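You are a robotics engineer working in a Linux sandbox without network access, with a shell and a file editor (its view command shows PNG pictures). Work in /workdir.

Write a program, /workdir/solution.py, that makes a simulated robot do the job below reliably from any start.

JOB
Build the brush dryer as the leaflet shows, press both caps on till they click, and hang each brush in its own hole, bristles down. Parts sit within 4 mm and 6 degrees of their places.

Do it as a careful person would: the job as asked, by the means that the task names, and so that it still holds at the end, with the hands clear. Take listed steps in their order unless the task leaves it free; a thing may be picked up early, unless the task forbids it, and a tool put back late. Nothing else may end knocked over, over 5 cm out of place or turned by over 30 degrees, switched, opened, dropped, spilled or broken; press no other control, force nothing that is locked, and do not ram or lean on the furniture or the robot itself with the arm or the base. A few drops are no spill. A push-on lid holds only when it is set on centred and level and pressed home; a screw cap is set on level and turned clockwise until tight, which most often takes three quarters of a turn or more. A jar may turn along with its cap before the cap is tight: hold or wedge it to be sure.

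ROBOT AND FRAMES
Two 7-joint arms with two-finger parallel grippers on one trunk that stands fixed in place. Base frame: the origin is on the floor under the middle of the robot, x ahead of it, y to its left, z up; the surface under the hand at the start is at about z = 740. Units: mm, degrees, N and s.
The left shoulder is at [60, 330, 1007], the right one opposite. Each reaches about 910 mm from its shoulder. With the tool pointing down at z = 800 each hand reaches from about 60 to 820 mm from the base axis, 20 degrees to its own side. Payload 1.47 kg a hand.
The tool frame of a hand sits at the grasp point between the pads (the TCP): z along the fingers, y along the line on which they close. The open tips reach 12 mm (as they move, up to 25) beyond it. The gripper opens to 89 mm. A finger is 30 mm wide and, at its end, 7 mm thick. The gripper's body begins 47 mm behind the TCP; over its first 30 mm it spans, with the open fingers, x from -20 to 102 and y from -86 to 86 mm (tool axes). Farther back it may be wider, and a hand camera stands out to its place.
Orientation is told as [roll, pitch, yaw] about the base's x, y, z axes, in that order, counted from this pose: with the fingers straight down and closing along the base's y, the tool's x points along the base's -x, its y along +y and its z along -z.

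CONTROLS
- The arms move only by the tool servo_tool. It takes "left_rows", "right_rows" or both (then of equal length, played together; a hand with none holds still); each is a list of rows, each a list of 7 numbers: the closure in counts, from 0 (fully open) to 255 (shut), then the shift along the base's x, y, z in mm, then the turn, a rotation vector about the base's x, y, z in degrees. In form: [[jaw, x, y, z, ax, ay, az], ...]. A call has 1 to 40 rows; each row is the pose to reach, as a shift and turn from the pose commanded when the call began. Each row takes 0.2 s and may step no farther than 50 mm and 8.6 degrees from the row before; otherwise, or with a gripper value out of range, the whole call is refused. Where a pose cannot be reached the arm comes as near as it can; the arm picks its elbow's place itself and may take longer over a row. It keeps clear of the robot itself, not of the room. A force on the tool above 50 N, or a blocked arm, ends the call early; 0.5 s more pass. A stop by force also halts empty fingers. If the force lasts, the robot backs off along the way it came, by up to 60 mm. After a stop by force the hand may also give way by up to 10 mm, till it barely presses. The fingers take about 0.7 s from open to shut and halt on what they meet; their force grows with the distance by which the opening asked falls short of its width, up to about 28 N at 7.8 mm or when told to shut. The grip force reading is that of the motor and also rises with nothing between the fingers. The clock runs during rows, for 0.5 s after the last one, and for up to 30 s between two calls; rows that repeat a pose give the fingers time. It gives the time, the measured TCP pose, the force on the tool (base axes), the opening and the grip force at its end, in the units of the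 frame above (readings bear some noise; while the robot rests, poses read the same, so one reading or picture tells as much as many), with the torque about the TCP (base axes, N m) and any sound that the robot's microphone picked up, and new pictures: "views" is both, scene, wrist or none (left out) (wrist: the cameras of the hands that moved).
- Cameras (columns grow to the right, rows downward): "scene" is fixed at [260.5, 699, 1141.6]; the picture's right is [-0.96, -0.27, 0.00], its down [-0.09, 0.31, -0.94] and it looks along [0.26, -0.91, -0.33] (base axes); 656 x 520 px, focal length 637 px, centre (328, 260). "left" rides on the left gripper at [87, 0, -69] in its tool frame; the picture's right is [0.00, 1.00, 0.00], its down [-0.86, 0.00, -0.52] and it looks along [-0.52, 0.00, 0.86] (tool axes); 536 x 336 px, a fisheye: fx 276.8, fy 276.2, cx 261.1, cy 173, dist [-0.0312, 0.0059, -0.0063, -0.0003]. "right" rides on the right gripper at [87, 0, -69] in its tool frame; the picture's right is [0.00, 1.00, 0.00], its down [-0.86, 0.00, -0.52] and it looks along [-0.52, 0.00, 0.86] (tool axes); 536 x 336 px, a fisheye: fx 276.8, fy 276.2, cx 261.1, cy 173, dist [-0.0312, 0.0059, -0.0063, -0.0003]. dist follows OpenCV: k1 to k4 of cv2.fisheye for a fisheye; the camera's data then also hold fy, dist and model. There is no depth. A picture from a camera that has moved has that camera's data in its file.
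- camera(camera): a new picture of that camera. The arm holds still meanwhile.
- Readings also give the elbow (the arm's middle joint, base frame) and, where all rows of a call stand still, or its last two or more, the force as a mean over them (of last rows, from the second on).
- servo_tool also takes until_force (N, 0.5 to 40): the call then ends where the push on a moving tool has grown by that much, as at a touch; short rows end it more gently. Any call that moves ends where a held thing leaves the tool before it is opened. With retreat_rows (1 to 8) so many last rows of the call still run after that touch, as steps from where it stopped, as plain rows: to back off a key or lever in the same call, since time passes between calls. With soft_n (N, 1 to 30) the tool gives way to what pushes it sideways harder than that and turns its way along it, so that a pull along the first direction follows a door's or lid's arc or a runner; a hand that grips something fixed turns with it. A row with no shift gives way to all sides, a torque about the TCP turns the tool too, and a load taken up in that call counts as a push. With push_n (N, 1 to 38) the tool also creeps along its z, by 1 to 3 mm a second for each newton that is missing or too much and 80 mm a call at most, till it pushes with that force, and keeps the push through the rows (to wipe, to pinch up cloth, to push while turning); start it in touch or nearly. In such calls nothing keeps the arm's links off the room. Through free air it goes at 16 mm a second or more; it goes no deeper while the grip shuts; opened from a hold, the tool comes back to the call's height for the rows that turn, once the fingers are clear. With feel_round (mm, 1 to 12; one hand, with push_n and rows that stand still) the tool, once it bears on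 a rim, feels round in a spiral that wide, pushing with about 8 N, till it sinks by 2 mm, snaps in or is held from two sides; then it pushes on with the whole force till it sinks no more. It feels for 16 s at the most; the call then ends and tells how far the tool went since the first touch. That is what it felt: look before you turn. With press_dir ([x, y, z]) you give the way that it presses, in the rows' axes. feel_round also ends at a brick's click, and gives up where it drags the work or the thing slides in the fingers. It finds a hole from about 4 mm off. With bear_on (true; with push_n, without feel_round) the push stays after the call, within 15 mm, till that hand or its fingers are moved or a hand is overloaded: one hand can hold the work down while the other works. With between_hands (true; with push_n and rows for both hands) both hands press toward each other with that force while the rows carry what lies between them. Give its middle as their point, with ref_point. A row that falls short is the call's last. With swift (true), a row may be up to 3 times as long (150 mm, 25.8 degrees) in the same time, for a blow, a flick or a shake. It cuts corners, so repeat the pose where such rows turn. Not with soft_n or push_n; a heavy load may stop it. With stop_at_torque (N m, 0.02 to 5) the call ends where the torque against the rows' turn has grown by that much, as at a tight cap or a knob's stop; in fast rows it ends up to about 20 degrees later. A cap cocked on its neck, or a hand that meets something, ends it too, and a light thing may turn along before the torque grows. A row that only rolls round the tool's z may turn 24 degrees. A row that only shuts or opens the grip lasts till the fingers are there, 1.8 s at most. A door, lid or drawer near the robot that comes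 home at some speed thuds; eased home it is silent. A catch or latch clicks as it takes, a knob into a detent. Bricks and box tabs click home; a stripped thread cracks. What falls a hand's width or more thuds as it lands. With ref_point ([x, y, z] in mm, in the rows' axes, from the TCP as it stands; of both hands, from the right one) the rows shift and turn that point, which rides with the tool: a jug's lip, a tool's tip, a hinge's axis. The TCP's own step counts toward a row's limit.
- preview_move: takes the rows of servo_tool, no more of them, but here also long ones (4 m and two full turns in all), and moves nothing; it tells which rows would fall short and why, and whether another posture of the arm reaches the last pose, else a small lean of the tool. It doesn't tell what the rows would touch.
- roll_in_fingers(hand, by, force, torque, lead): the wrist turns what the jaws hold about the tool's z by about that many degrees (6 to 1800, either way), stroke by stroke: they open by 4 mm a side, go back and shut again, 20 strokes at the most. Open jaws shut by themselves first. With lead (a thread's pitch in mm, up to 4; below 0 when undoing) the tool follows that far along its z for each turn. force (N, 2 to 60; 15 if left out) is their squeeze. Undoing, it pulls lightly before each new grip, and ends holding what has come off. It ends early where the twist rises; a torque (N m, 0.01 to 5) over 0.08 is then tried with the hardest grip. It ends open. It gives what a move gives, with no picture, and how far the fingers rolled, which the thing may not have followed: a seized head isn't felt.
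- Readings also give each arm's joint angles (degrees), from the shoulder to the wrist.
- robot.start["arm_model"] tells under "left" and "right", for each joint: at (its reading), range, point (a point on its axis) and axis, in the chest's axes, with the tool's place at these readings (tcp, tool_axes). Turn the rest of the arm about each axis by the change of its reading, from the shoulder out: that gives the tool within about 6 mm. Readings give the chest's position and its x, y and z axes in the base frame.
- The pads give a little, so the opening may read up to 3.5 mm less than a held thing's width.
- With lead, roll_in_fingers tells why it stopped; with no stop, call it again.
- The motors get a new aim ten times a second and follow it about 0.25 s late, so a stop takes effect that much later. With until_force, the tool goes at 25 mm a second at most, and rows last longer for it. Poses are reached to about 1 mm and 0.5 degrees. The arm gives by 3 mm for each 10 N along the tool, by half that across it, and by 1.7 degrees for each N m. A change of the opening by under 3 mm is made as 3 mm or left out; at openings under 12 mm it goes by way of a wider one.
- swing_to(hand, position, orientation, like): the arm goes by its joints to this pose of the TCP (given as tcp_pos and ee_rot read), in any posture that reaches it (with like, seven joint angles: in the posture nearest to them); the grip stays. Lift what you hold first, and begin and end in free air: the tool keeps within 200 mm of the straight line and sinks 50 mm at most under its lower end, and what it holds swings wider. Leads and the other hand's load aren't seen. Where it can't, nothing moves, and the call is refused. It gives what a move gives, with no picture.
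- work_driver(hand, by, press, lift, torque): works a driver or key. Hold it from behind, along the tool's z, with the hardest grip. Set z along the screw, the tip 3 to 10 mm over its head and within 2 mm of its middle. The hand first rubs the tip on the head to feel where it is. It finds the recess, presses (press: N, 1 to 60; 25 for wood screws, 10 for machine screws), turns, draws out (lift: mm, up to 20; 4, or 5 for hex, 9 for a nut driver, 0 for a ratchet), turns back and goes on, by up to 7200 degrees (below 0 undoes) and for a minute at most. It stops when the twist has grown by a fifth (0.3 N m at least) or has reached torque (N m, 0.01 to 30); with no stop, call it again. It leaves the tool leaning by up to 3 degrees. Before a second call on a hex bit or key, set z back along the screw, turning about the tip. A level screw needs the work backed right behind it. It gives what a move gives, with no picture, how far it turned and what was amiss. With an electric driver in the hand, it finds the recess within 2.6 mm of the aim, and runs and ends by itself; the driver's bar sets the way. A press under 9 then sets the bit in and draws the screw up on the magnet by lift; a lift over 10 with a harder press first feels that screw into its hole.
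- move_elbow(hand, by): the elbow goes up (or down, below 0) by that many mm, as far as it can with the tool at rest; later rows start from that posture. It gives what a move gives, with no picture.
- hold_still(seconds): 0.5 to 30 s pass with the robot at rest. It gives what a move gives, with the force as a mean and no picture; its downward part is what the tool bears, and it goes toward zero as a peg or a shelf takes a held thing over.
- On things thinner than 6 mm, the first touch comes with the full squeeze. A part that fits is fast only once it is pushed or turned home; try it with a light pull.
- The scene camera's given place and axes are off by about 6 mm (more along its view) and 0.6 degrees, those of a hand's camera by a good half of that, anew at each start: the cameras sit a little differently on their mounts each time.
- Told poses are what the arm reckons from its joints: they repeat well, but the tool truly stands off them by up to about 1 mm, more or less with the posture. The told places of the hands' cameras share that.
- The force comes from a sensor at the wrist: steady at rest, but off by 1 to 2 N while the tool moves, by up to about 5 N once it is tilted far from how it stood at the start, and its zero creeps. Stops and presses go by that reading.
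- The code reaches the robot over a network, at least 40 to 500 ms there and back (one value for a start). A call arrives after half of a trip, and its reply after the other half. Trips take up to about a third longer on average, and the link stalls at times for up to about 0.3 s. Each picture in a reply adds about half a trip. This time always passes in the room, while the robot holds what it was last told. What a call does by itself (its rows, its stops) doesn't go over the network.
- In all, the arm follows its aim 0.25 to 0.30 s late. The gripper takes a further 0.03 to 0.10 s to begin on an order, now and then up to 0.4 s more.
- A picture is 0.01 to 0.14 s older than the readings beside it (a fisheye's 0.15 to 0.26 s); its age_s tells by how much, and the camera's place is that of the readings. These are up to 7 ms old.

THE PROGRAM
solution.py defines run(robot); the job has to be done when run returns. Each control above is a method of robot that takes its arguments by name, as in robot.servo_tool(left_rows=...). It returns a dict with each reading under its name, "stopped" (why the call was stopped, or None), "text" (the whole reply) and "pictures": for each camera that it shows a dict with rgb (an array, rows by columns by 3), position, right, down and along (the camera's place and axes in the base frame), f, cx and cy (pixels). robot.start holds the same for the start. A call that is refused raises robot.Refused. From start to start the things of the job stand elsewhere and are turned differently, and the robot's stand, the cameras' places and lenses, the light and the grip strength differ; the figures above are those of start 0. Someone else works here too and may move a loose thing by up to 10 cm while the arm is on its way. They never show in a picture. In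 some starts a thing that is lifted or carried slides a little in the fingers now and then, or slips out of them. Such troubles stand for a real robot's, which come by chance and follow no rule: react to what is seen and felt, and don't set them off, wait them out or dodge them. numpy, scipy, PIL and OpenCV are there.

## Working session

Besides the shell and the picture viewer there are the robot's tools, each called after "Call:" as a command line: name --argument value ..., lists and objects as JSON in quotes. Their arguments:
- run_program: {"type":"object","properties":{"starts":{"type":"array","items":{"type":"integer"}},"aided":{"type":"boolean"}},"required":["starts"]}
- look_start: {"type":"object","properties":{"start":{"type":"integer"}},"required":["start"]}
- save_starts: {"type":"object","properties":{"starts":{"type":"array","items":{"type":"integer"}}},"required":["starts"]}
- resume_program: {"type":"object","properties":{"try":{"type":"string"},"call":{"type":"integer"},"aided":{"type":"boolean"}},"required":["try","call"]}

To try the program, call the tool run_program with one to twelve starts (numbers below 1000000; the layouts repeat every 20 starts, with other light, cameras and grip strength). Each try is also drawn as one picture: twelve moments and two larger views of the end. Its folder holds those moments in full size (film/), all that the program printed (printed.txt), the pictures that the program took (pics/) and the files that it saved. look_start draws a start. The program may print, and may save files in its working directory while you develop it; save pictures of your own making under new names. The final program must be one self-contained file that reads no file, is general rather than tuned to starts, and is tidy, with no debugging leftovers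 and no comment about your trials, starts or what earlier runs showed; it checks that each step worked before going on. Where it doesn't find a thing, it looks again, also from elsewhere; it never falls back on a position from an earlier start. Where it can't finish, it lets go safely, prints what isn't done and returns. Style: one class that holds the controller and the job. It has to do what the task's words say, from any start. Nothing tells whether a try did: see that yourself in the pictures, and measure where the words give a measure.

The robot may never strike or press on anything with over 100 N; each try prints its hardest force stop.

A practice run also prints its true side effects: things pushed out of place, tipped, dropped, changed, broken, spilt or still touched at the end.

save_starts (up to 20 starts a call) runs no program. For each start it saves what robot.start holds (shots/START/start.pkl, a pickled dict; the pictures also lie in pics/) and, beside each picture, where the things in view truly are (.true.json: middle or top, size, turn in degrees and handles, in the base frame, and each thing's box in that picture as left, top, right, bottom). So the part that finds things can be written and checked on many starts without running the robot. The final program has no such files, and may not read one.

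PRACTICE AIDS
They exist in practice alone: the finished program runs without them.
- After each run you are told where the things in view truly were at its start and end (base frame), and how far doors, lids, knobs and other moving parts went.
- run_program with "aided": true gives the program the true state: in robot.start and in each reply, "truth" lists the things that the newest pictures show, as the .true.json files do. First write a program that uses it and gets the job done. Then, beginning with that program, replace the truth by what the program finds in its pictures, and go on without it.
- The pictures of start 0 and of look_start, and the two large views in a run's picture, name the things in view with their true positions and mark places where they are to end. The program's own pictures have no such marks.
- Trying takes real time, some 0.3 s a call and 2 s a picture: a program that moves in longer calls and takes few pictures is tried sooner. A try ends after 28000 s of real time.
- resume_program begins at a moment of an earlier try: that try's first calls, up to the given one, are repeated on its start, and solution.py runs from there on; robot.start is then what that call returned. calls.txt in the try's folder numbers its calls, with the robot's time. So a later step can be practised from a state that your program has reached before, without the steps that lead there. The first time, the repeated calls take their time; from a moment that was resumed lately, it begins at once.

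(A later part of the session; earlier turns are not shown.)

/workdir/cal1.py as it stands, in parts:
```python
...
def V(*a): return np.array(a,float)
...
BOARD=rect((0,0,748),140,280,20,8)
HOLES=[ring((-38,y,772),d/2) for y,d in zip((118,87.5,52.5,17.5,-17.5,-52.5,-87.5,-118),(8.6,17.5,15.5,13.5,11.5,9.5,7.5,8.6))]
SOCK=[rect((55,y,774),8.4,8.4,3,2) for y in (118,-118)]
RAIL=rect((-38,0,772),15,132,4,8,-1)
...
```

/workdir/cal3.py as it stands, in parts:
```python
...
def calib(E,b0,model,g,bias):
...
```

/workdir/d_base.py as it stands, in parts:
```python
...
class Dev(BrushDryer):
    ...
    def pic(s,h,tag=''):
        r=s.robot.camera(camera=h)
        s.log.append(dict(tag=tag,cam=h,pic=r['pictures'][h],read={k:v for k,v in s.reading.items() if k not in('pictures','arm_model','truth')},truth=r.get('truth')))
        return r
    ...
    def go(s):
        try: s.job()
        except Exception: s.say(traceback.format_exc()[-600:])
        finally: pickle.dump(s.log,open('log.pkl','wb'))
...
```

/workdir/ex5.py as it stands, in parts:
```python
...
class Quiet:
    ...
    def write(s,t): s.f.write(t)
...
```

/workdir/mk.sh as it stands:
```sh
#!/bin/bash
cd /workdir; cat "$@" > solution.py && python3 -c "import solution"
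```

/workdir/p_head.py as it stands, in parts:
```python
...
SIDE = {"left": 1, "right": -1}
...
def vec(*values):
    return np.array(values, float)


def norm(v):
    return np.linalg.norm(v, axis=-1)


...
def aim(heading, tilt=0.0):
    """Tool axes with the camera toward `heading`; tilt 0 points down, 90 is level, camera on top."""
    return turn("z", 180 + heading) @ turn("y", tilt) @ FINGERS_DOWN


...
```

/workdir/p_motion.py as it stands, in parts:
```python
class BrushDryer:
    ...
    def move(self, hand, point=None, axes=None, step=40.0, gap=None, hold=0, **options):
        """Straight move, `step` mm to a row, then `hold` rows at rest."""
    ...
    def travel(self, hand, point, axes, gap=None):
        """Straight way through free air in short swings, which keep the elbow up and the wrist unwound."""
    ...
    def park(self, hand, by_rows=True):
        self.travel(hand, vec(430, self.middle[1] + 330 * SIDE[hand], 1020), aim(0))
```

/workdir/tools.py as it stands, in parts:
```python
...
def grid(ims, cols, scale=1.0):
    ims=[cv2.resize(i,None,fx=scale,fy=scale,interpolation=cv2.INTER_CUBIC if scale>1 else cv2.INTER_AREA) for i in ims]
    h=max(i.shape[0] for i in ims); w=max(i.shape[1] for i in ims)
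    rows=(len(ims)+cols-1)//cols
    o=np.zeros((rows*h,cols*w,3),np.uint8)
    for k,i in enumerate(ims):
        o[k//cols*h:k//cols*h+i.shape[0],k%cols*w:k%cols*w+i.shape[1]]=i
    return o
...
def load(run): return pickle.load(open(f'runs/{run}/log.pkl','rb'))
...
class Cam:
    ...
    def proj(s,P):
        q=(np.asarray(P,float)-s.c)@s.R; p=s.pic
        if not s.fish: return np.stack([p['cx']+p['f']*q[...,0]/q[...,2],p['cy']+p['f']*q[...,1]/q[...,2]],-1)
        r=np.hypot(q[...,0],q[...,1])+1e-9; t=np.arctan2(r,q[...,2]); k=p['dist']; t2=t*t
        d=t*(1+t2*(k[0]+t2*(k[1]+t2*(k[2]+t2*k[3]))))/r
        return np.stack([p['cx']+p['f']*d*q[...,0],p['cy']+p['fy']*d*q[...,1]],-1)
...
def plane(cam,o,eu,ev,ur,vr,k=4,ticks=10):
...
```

View /workdir/v/a.png

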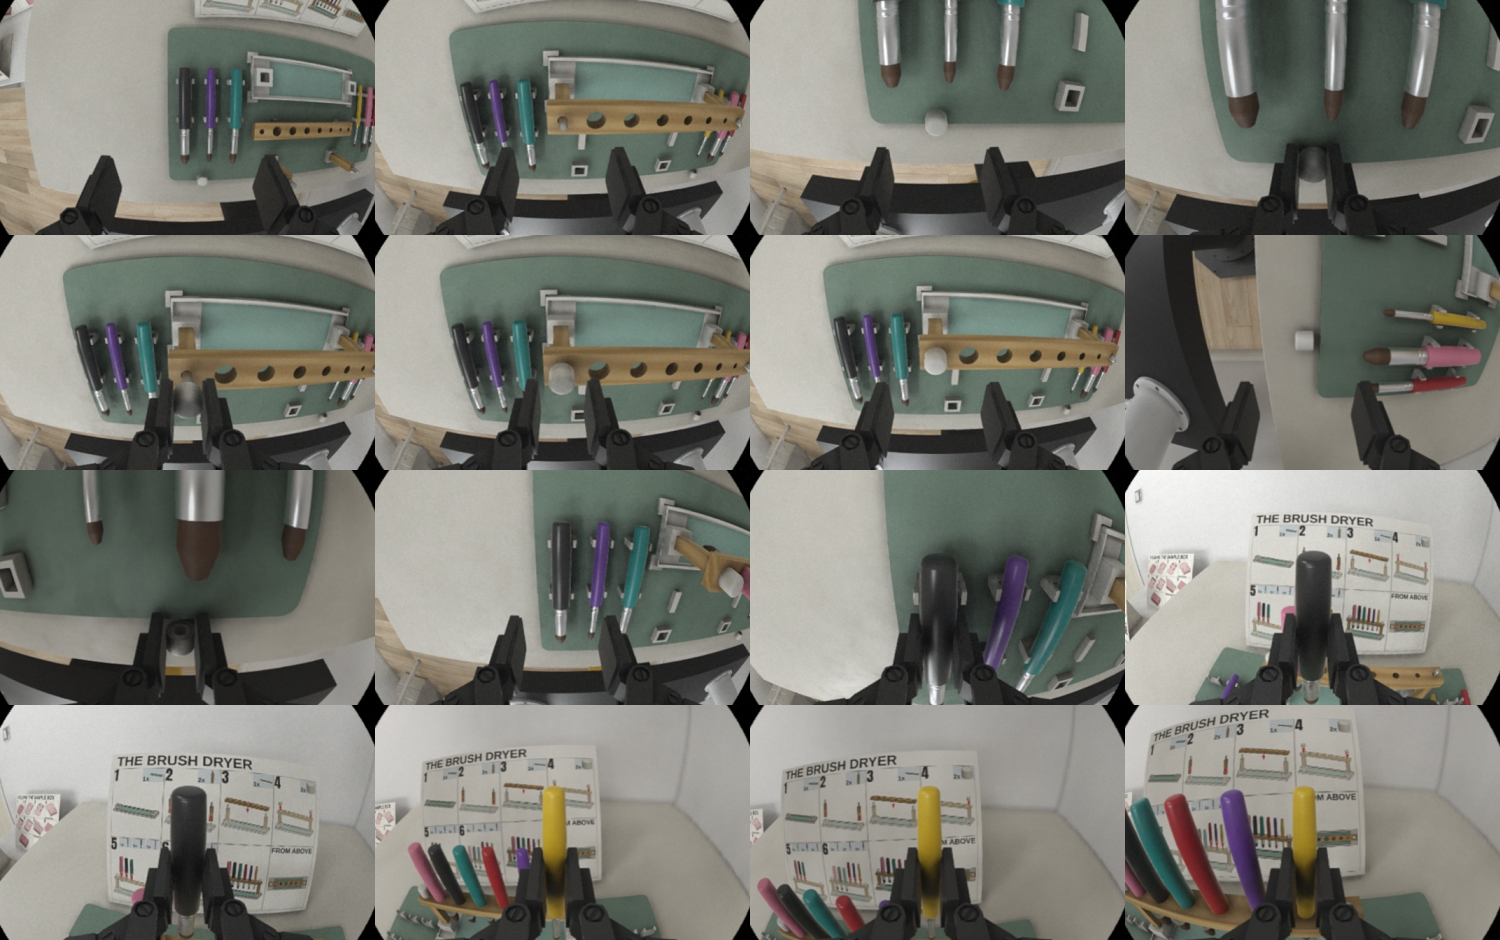

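```bash
cd /workdir
cat > t4.py <<'E'
from cal3 import *
import glob
np.set_printoptions(linewidth=200,suppress=True,precision=2)
M=np.vstack([np.c_[m,np.full(len(m),i)] for i,m in enumerate((BOARD,RAIL,np.vstack(HOLES),np.vstack(SOCK)))])
PT=dict(board=[(110,y,748) for y in range(-250,251,50)],table=[(x,y,740) for x in(0,60,120) for y in(-330,330)],tray=[(55,y,752) for y in(-60,0,60)],white=[(55+x,y,774) for x in(-12,12) for y in(-118,118)],wood=[(-38,y,772) for y in(-105,-70,-35,0,35)])
for n,(y,z,r) in dict(pink=(-207,769,11),black=(251,768,10),teal=(167,767,9),red=(-249,766,8),purple=(209,765,7),yellow=(-165,764,6)).items(): PT[n]=[(x,y,z) for x in range(-10,50,8)]
out={}; C={}
for r in sorted(glob.glob('runs/021_*')):
    L=load(r[5:]); b=[t for t in L[0]['truth'] if 'rail' in t['name']][0]['centre']; b=V(b[0]+38,b[1])
    for h in('left','right'):
        E=[e for e in L if e['cam']==h and e['tag']=='survey']
        x,med,per=calib(E,b,M,2.2,0); C[r[5:],h]=x.copy(); x2=x.copy(); x2[:2]-=b; print(r[9:],h,x2[:9],round(med,2))
        for e in (E[0],E[4]):
            c=Cam(e['pic'],x[3:9]); im=cv2.GaussianBlur(e['pic']['rgb'].astype(np.float32),(0,0),1)
            for n,P in PT.items():
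                u=c.proj(np.array(P,float)+[x[0],x[1],0]).round().astype(int); ok=(u[:,0]>30)&(u[:,0]<506)&(u[:,1]>0)&(u[:,1]<235)
                out.setdefault(n,[]).append(np.median(im[u[ok,1],u[ok,0]],0) if ok.sum()>1 else np.full(3,np.nan))
pickle.dump(C,open('v/cal.pkl','wb'))
B=np.log(np.array(out['board'])+8)
for n,v in out.items():
    l=np.log(np.array(v)+8); d=l-B; f=lambda l:np.c_[l[:,0]-l[:,1],l[:,2]-l[:,1],l.mean(1)]
    print(n.ljust(7),np.nanmedian(v,0),'abs',np.nanmean(f(l),0),np.nanstd(f(l),0),'rel',np.nanmean(f(d),0),np.nanstd(f(d),0))
E
python t4.py
```

```text
start20 left [ 0.73 -0.16 -0.21  1.64 -0.43 -2.99  0.04 -0.12 -0.18] 0.32
start20 right [-0.79  1.83  0.22  1.17 -1.94  2.91 -0.31  0.2   0.26] 0.19
start21 left [-0.73 -0.54 -0.31  3.79 -1.9   0.54  0.06 -0.15  0.33] 0.31
start21 right [ 0.02 -0.77 -0.04 -0.57  1.38 -5.18 -0.21 -0.02  0.18] 0.2
start23 left [ 0.39  1.    0.   -3.6   1.66 -3.63 -0.25 -0.05  0.45] 0.21
start23 right [ 2.31 -0.34 -0.05 -0.69 -1.4  -0.44 -0.1  -0.14  0.32] 0.19
start24 left [-0.84  0.13 -0.19 -0.61  2.51 -1.68 -0.2  -0.42 -0.  ] 0.26
start24 right [-0.2   1.35  0.02  1.09 -0.33 -1.16 -0.31 -0.03 -0.37] 0.21
start26 left [ 0.93  0.78  0.04  2.48  2.36  2.9  -0.03 -0.23  0.05] 0.21
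start26 right [-0.24 -0.22  0.19 -1.89 -1.74  0.38 -0.18  0.14 -0.2 ] 0.17
start27 left [ -0.33  -0.37  -0.43   4.22   1.67 -12.57  -0.28  -0.87   0.75] 0.25
start27 right [-0.58 -0.56 -0.02 -1.73 -0.72 -1.87  0.14  0.4   0.19] 0.25
start28 left [-0.39 -0.13 -0.03 -0.47  2.35  0.4  -0.12  0.05 -0.04] 0.19
start28 right [-0.52 -0.74 -0.06 -1.26 -0.55 -7.15 -0.32 -0.2   0.13] 0.19
start29 left [-0.42 -0.36  0.01 -0.07  2.32 -3.72  0.11 -0.29  0.5 ] 0.22
start29 right [-1.   -0.06  0.2   1.76  0.52 -3.91 -0.43 -0.13  0.12] 0.2
start30 left [-1.86  0.02 -0.21  7.51 -0.6   2.23  0.14 -0.26 -0.23] 0.23
start30 right [-1.25  1.86  0.25 -1.09 -3.21 -3.3  -0.51  0.53 -0.24] 0.18
start33 left [-1.38 -0.97  0.01  0.84 -1.36 -0.38  0.35 -0.3   0.14] 0.22
start33 right [-2.03  1.51  0.12  1.13 -3.27  4.74 -0.2  -0.18  0.1 ] 0.17
start37 left [-0.19 -0.6  -0.14 -0.17 -0.02 -2.14  0.13 -0.18 -0.09] 0.22
start37 right [-1.43  1.95  0.15  3.17 -0.34 11.02 -0.09  0.29  0.03] 0.16
start38 left [ 0.05 -0.24 -0.11 -1.89  1.61 -3.13  0.32 -0.33 -0.01] 0.25
start38 right [-1.43  0.64  0.12  0.64  1.13  4.05 -0.45  0.59  0.01] 0.21
board   [ 99.21 114.24 100.54] abs [-0.13 -0.1   4.72] [0.02 0.03 0.11] rel [0. 0. 0.] [0. 0. 0.]
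table   [180.01 173.04 164.56] abs [ 0.03 -0.05  5.2 ] [0.02 0.02 0.11] rel [0.16 0.05 0.48] [0.01 0.01 0.07]
tray    [125.   147.39 135.95] abs [-0.16 -0.06  4.96] [0.02 0.02 0.12] rel [-0.03  0.05  0.24] [0.01 0.01 0.03]
white   [193.97 189.43 180.7 ] abs [ 0.02 -0.03  5.27] [0.02 0.02 0.11] rel [0.15 0.08 0.54] [0.01 0.01 0.02]
wood    [151.61 121.87  82.15] abs [ 0.2  -0.35  4.82] [0.03 0.03 0.13] rel [ 0.33 -0.25  0.1 ] [0.01 0.02 0.06]
pink    [178.77 112.81 132.06] abs [0.44 0.15 4.99] [0.03 0.03 0.12] rel [0.57 0.25 0.26] [0.02 0.01 0.04]
black   [52.51 52.46 51.9 ] abs [0.02 0.   4.13] [0.03 0.03 0.2 ] rel [ 0.15  0.11 -0.6 ] [0.01 0.01 0.17]
teal    [ 54.32 114.71 110.61] abs [-0.63 -0.02  4.6 ] [0.08 0.03 0.16] rel [-0.5   0.08 -0.13] [0.07 0.01 0.13]
red     [130.12  56.04  58.13] abs [0.78 0.04 4.43] [0.05 0.02 0.12] rel [ 0.91  0.14 -0.3 ] [0.05 0.01 0.04]
purple  [ 89.29  63.43 116.03] abs [0.29 0.54 4.57] [0.03 0.04 0.18] rel [ 0.42  0.65 -0.16] [0.02 0.04 0.16]
yellow  [170.57 142.42  57.96] abs [ 0.18 -0.84  4.79] [0.03 0.04 0.13] rel [ 0.31 -0.73  0.06] [0.01 0.03 0.05]
```

```bash
cd /workdir
cat > t5.py <<'E'
from tools import *
import glob
C=pickle.load(open('v/cal.pkl','rb')); rows=[]
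for r in sorted(glob.glob('runs/021_*')):
    L=load(r[5:]); caps={tuple(t['centre']) for e in L[:13] for t in e['truth'] if 'cap' in t['name']}
    for c in caps:
        if c[2]>752: continue
        h='left' if c[1]>C[r[5:],'left'][1] else 'right'; ims=[]
        for e in [e for e in L if e['cam']==h and e['tag']=='survey']+[min([e for e in L if e['tag']=='cap look'],key=lambda e:np.linalg.norm(np.array(e['pic']['position'])[:2]-c[:2]-[87,0]))]:
            ims.append(plane(Cam(e['pic'],C[r[5:],e['cam']][3:9]),(c[0],c[1],757),(0,-1,0),(-1,0,0),(-27,27),(-27,27),2,0))
        rows.append(np.hstack(ims))
cv2.imwrite('v/a.png',grid(rows,2))
E
python t5.py
```

```text
(no output)
```

View /workdir/v/a.png

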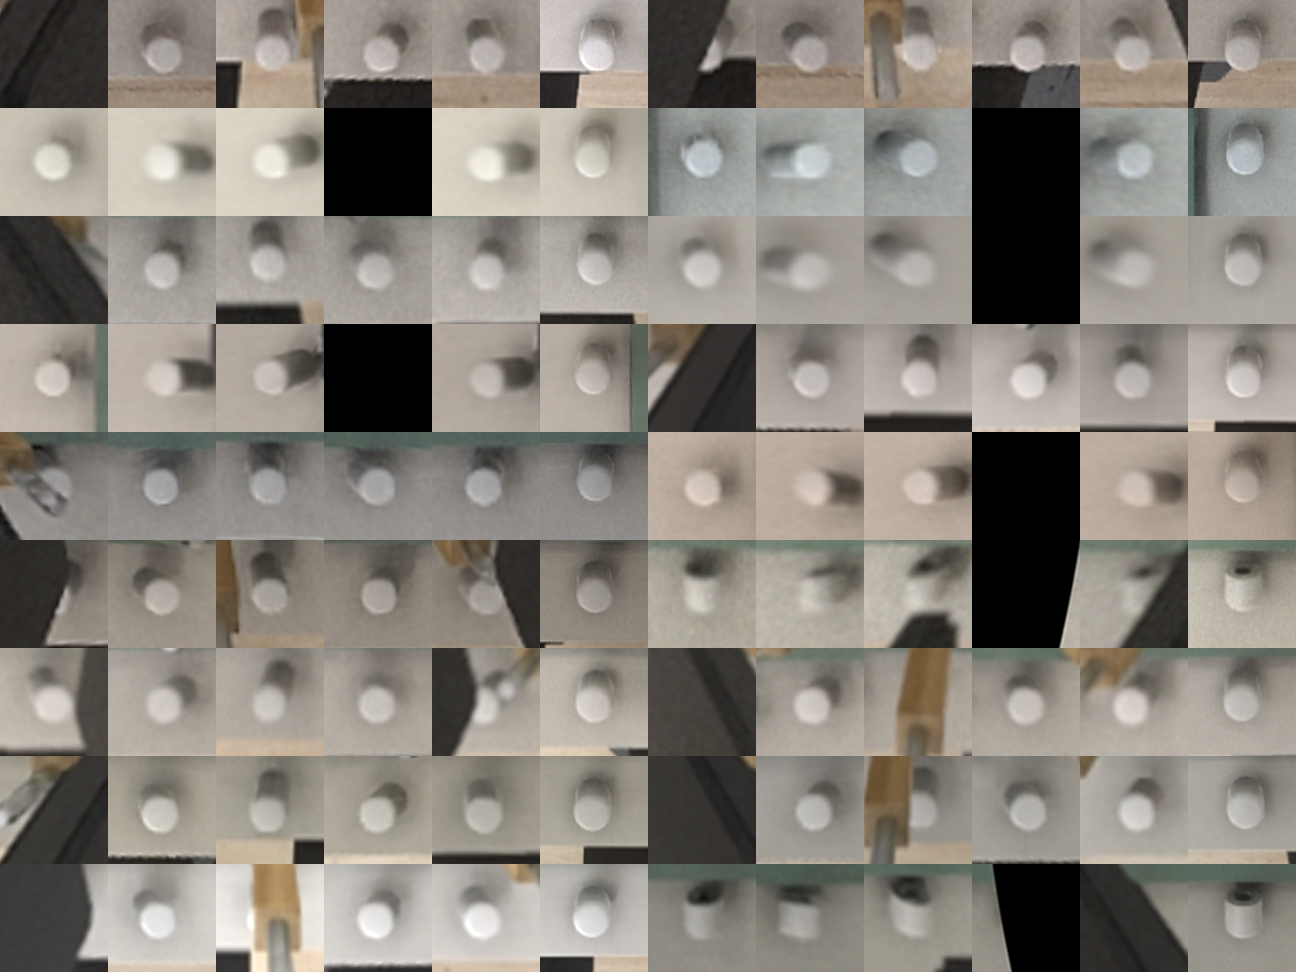

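```bash
cd /workdir && cat > t6.py <<'E'
from tools import *
C=pickle.load(open('v/cal.pkl','rb')); r='021_start33'; L=load(r)
def P(tag,k,z,ur,vr,s):
    e=[e for e in L if e['tag']==tag][k]; x=C[r,e['cam']]
    return plane(Cam(e['pic'],x[3:9]),(x[0],x[1],z),(0,1,0),(1,0,0),ur,vr,s,20)
a=P('purple look',0,762,(40,290),(-150,110),2.6); b=P('rail high',0,760,(-125,125),(-150,110),2.6)
c=P('pink look',0,766,(-275,-140),(-115,80),3.4); d=P('black look',0,767,(140,275),(-115,80),3.4); e=P('socket look',0,760,(75,160),(-5,115),4.4)
cv2.imwrite('v/a.png',np.vstack([grid([a,b],2),np.pad(np.hstack([c,d,np.pad(e,((0,c.shape[0]-e.shape[0]),(0,0),(0,0)))]),((0,0),(0,8),(0,0)))[:,:1300]]))
for t in L[0]['truth']: print(t['name'],t.get('size'))
E
python t6.py
```

```text
Traceback (most recent call last):
  File "/workdir/t6.py", line 8, in <module>
    cv2.imwrite('v/a.png',np.vstack([grid([a,b],2),np.pad(np.hstack([c,d,np.pad(e,((0,c.shape[0]-e.shape[0]),(0,0),(0,0)))]),((0,0),(0,8),(0,0)))[:,:1300]]))
                          ~~~~~~~~~^^^^^^^^^^^^^^^^^^^^^^^^^^^^^^^^^^^^^^^^^^^^^^^^^^^^^^^^^^^^^^^^^^^^^^^^^^^^^^^^^^^^^^^^^^^^^^^^^^^^^^^^^^^^^^^^^^^^^^^^^
ValueError: all the input array dimensions except for the concatenation axis must match exactly, but along dimension 1, the array at index 0 has size 1302 and the array at index 1 has size 1300
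```

View /workdir/v/a.png

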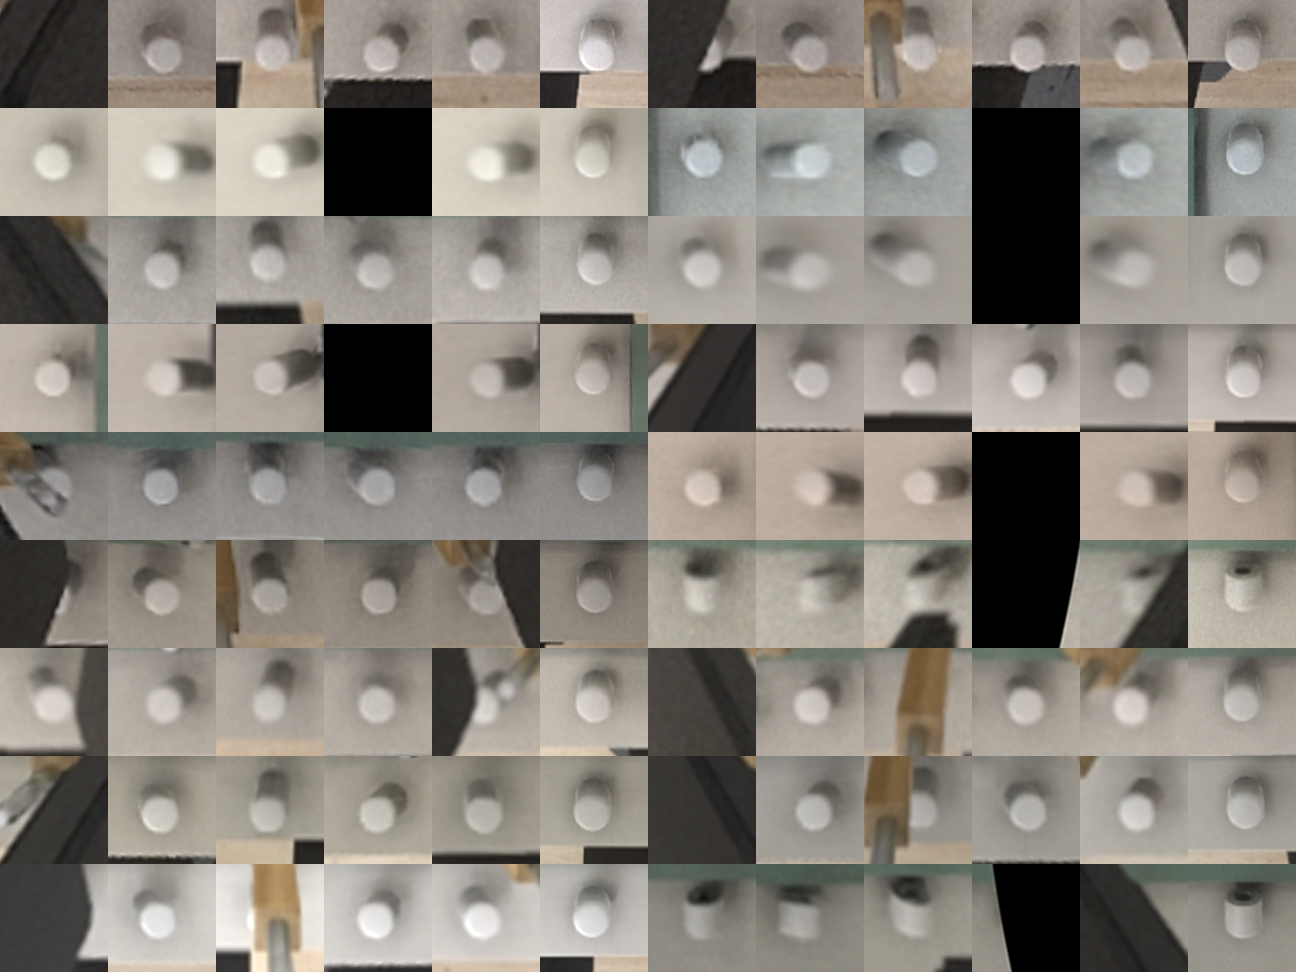

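```bash
cd /workdir
python - <<'E'
s=open('t6.py').read()
i=s.index("cv2.imwrite"); j=s.index("for t in L[0]")
s=s[:i]+"""o=np.zeros((1340,1310,3),np.uint8)
for im,(y,x) in ((a,(0,0)),(b,(0,655)),(c,(677,0)),(d,(677,462)),(e,(677,925))): o[y:y+im.shape[0],x:x+im.shape[1]]=im[:1340-y]
cv2.imwrite('v/a.png',o)
"""+s[j:]
open('t6.py','w').write(s)
E
python t6.py && echo ok
```

```text
brush rail [264.0, 30.0, 14.0]
square post [16.0, 16.0, 109.0]
square post [16.0, 16.0, 109.0]
pink blush brush [23.0, 23.0, 168.0]
black buffing brush [21.0, 21.0, 162.0]
teal contour brush [19.0, 19.0, 164.0]
red concealer brush [17.0, 17.0, 159.0]
purple blending brush [15.0, 15.0, 160.0]
yellow liner brush [13.0, 13.0, 153.0]
post cap [19.0, 19.0, 17.0]
post cap [19.0, 19.0, 17.0]
green work board [560.0, 280.0, 31.0]
dryer foot [270.0, 76.0, 26.0]
ok
```

View /workdir/v/a.png

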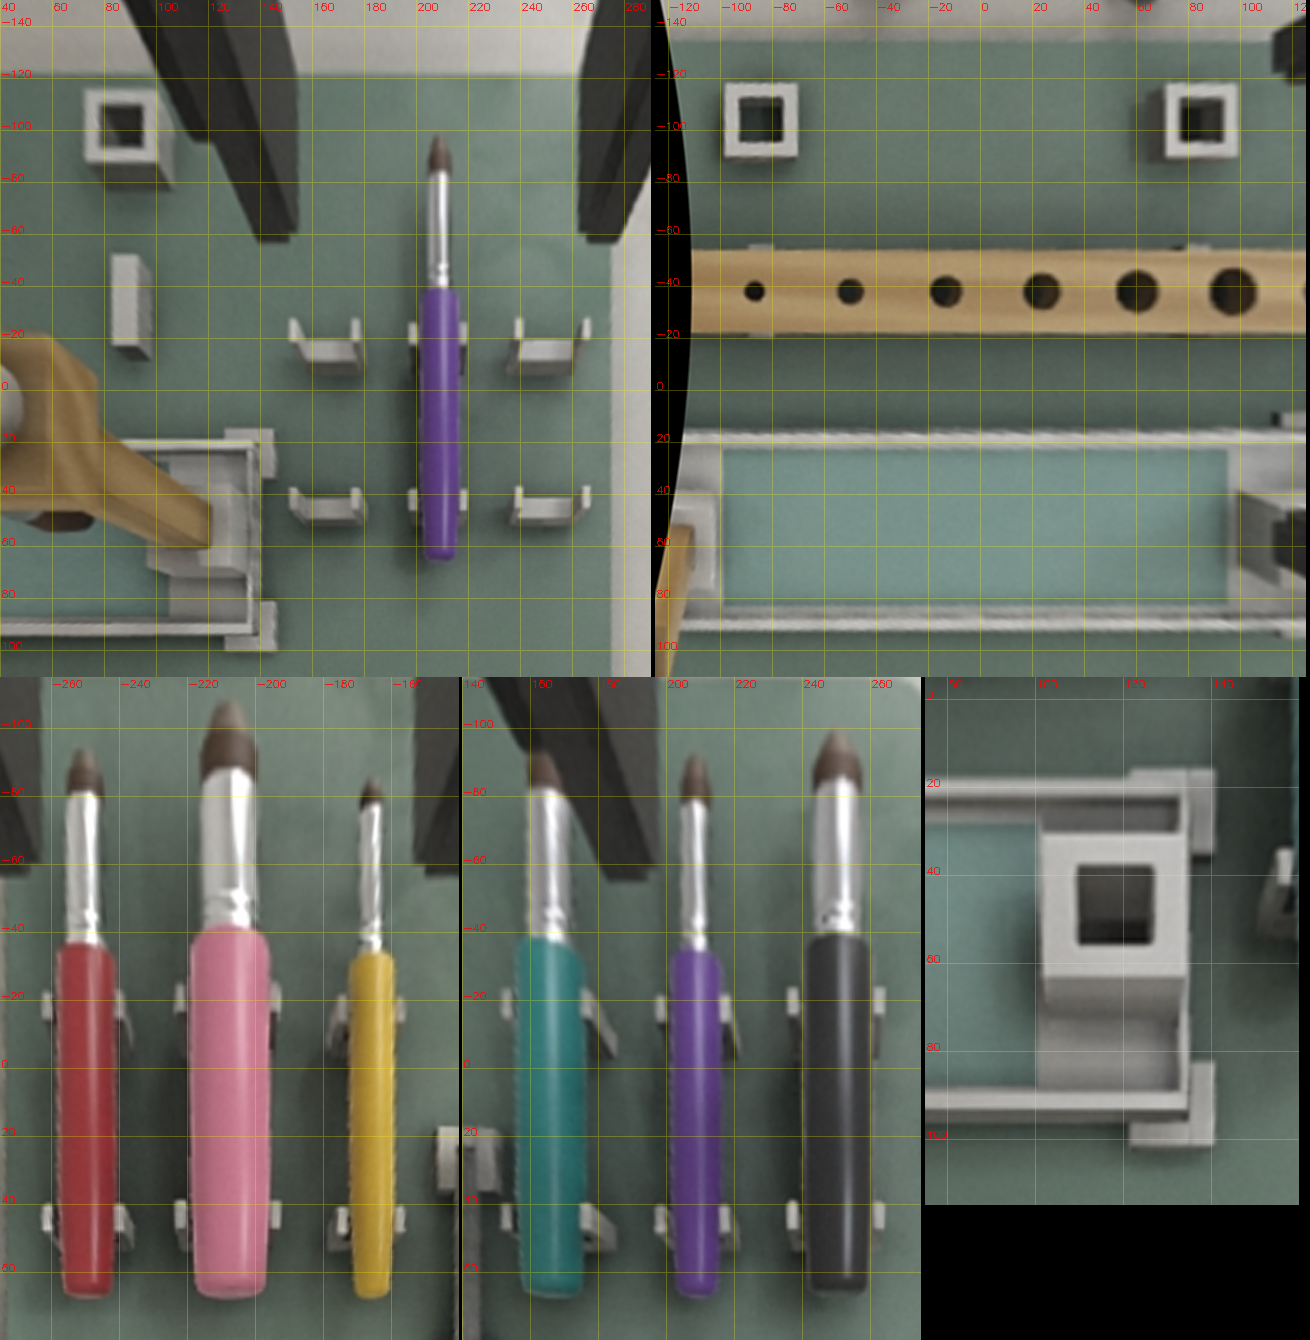

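```bash
cd /workdir
cat > e5.py <<'E'
class Exp(Dev):
    def job(s):
        s.middle=vec(518,-55)
        for h in SIDE: s.park(h)
        s.travel('left',vec(400,120,1040),aim(-90,75),gap=88)
        for az in (0,90):
            s.travel('right',vec(420,-220,900),aim(az),gap=34)
            for g in (34,88):
                s.move('right',gap=g,hold=3); s.pic('left','hand')
E
./mk.sh p_head.py p_motion.py d_base.py e5.py
```

```text
(no output)
```

Call:
run_program --starts '[20]'

```text
start 20: the program ran to its end; ended at 32 s after 22 calls; force stops 0; side effects: none; picture: runs/022_start20/film.png
truly, at the start (base frame, mm): brush rail middle [480.0, -55.0, 765.0], turned -90.0 degrees; square post middle [414.0, 30.0, 802.0], turned -90.0 degrees; square post middle [414.0, -140.0, 802.0], turned -90.0 degrees; pink blush brush middle [500.0, -262.0, 769.0], turned -90.0 degrees; black buffing brush middle [503.0, 196.0, 768.0], turned -90.0 degrees; teal contour brush middle [502.0, 112.0, 767.0], turned -90.0 degrees; red concealer brush middle [505.0, -304.0, 766.0], turned -90.0 degrees; purple blending brush middle [504.0, 154.0, 765.0], turned -90.0 degrees; yellow liner brush middle [508.0, -220.0, 764.0], turned -90.0 degrees; post cap middle [395.0, 151.0, 756.0], turned 178.0 degrees; post cap middle [421.0, -187.0, 756.0], turned -95.0 degrees; green work board middle [518.0, -55.0, 756.0], turned -90.0 degrees; dryer foot middle [573.0, -55.0, 761.0], turned -90.0 degrees; dryer leaflet middle [823.0, -38.0, 873.0], turned -93.0 degrees
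truly, at the end (base frame, mm): brush rail middle [480.0, -55.0, 765.0], turned -90.0 degrees; square post middle [414.0, 30.0, 802.0], turned -90.0 degrees; square post middle [414.0, -140.0, 802.0], turned -90.0 degrees; pink blush brush middle [500.0, -262.0, 769.0], turned -90.0 degrees; black buffing brush middle [503.0, 196.0, 768.0], turned -90.0 degrees; teal contour brush middle [502.0, 112.0, 767.0], turned -90.0 degrees; red concealer brush middle [505.0, -304.0, 766.0], turned -90.0 degrees; purple blending brush middle [504.0, 154.0, 765.0], turned -90.0 degrees; yellow liner brush middle [508.0, -220.0, 764.0], turned -90.0 degrees; post cap middle [395.0, 151.0, 756.0], turned 178.0 degrees; post cap middle [421.0, -187.0, 756.0], turned -95.0 degrees; green work board middle [518.0, -55.0, 756.0], turned -90.0 degrees; dryer foot middle [573.0, -55.0, 761.0], turned -90.0 degrees; dryer leaflet middle [823.0, -38.0, 873.0], turned -93.0 degrees
```

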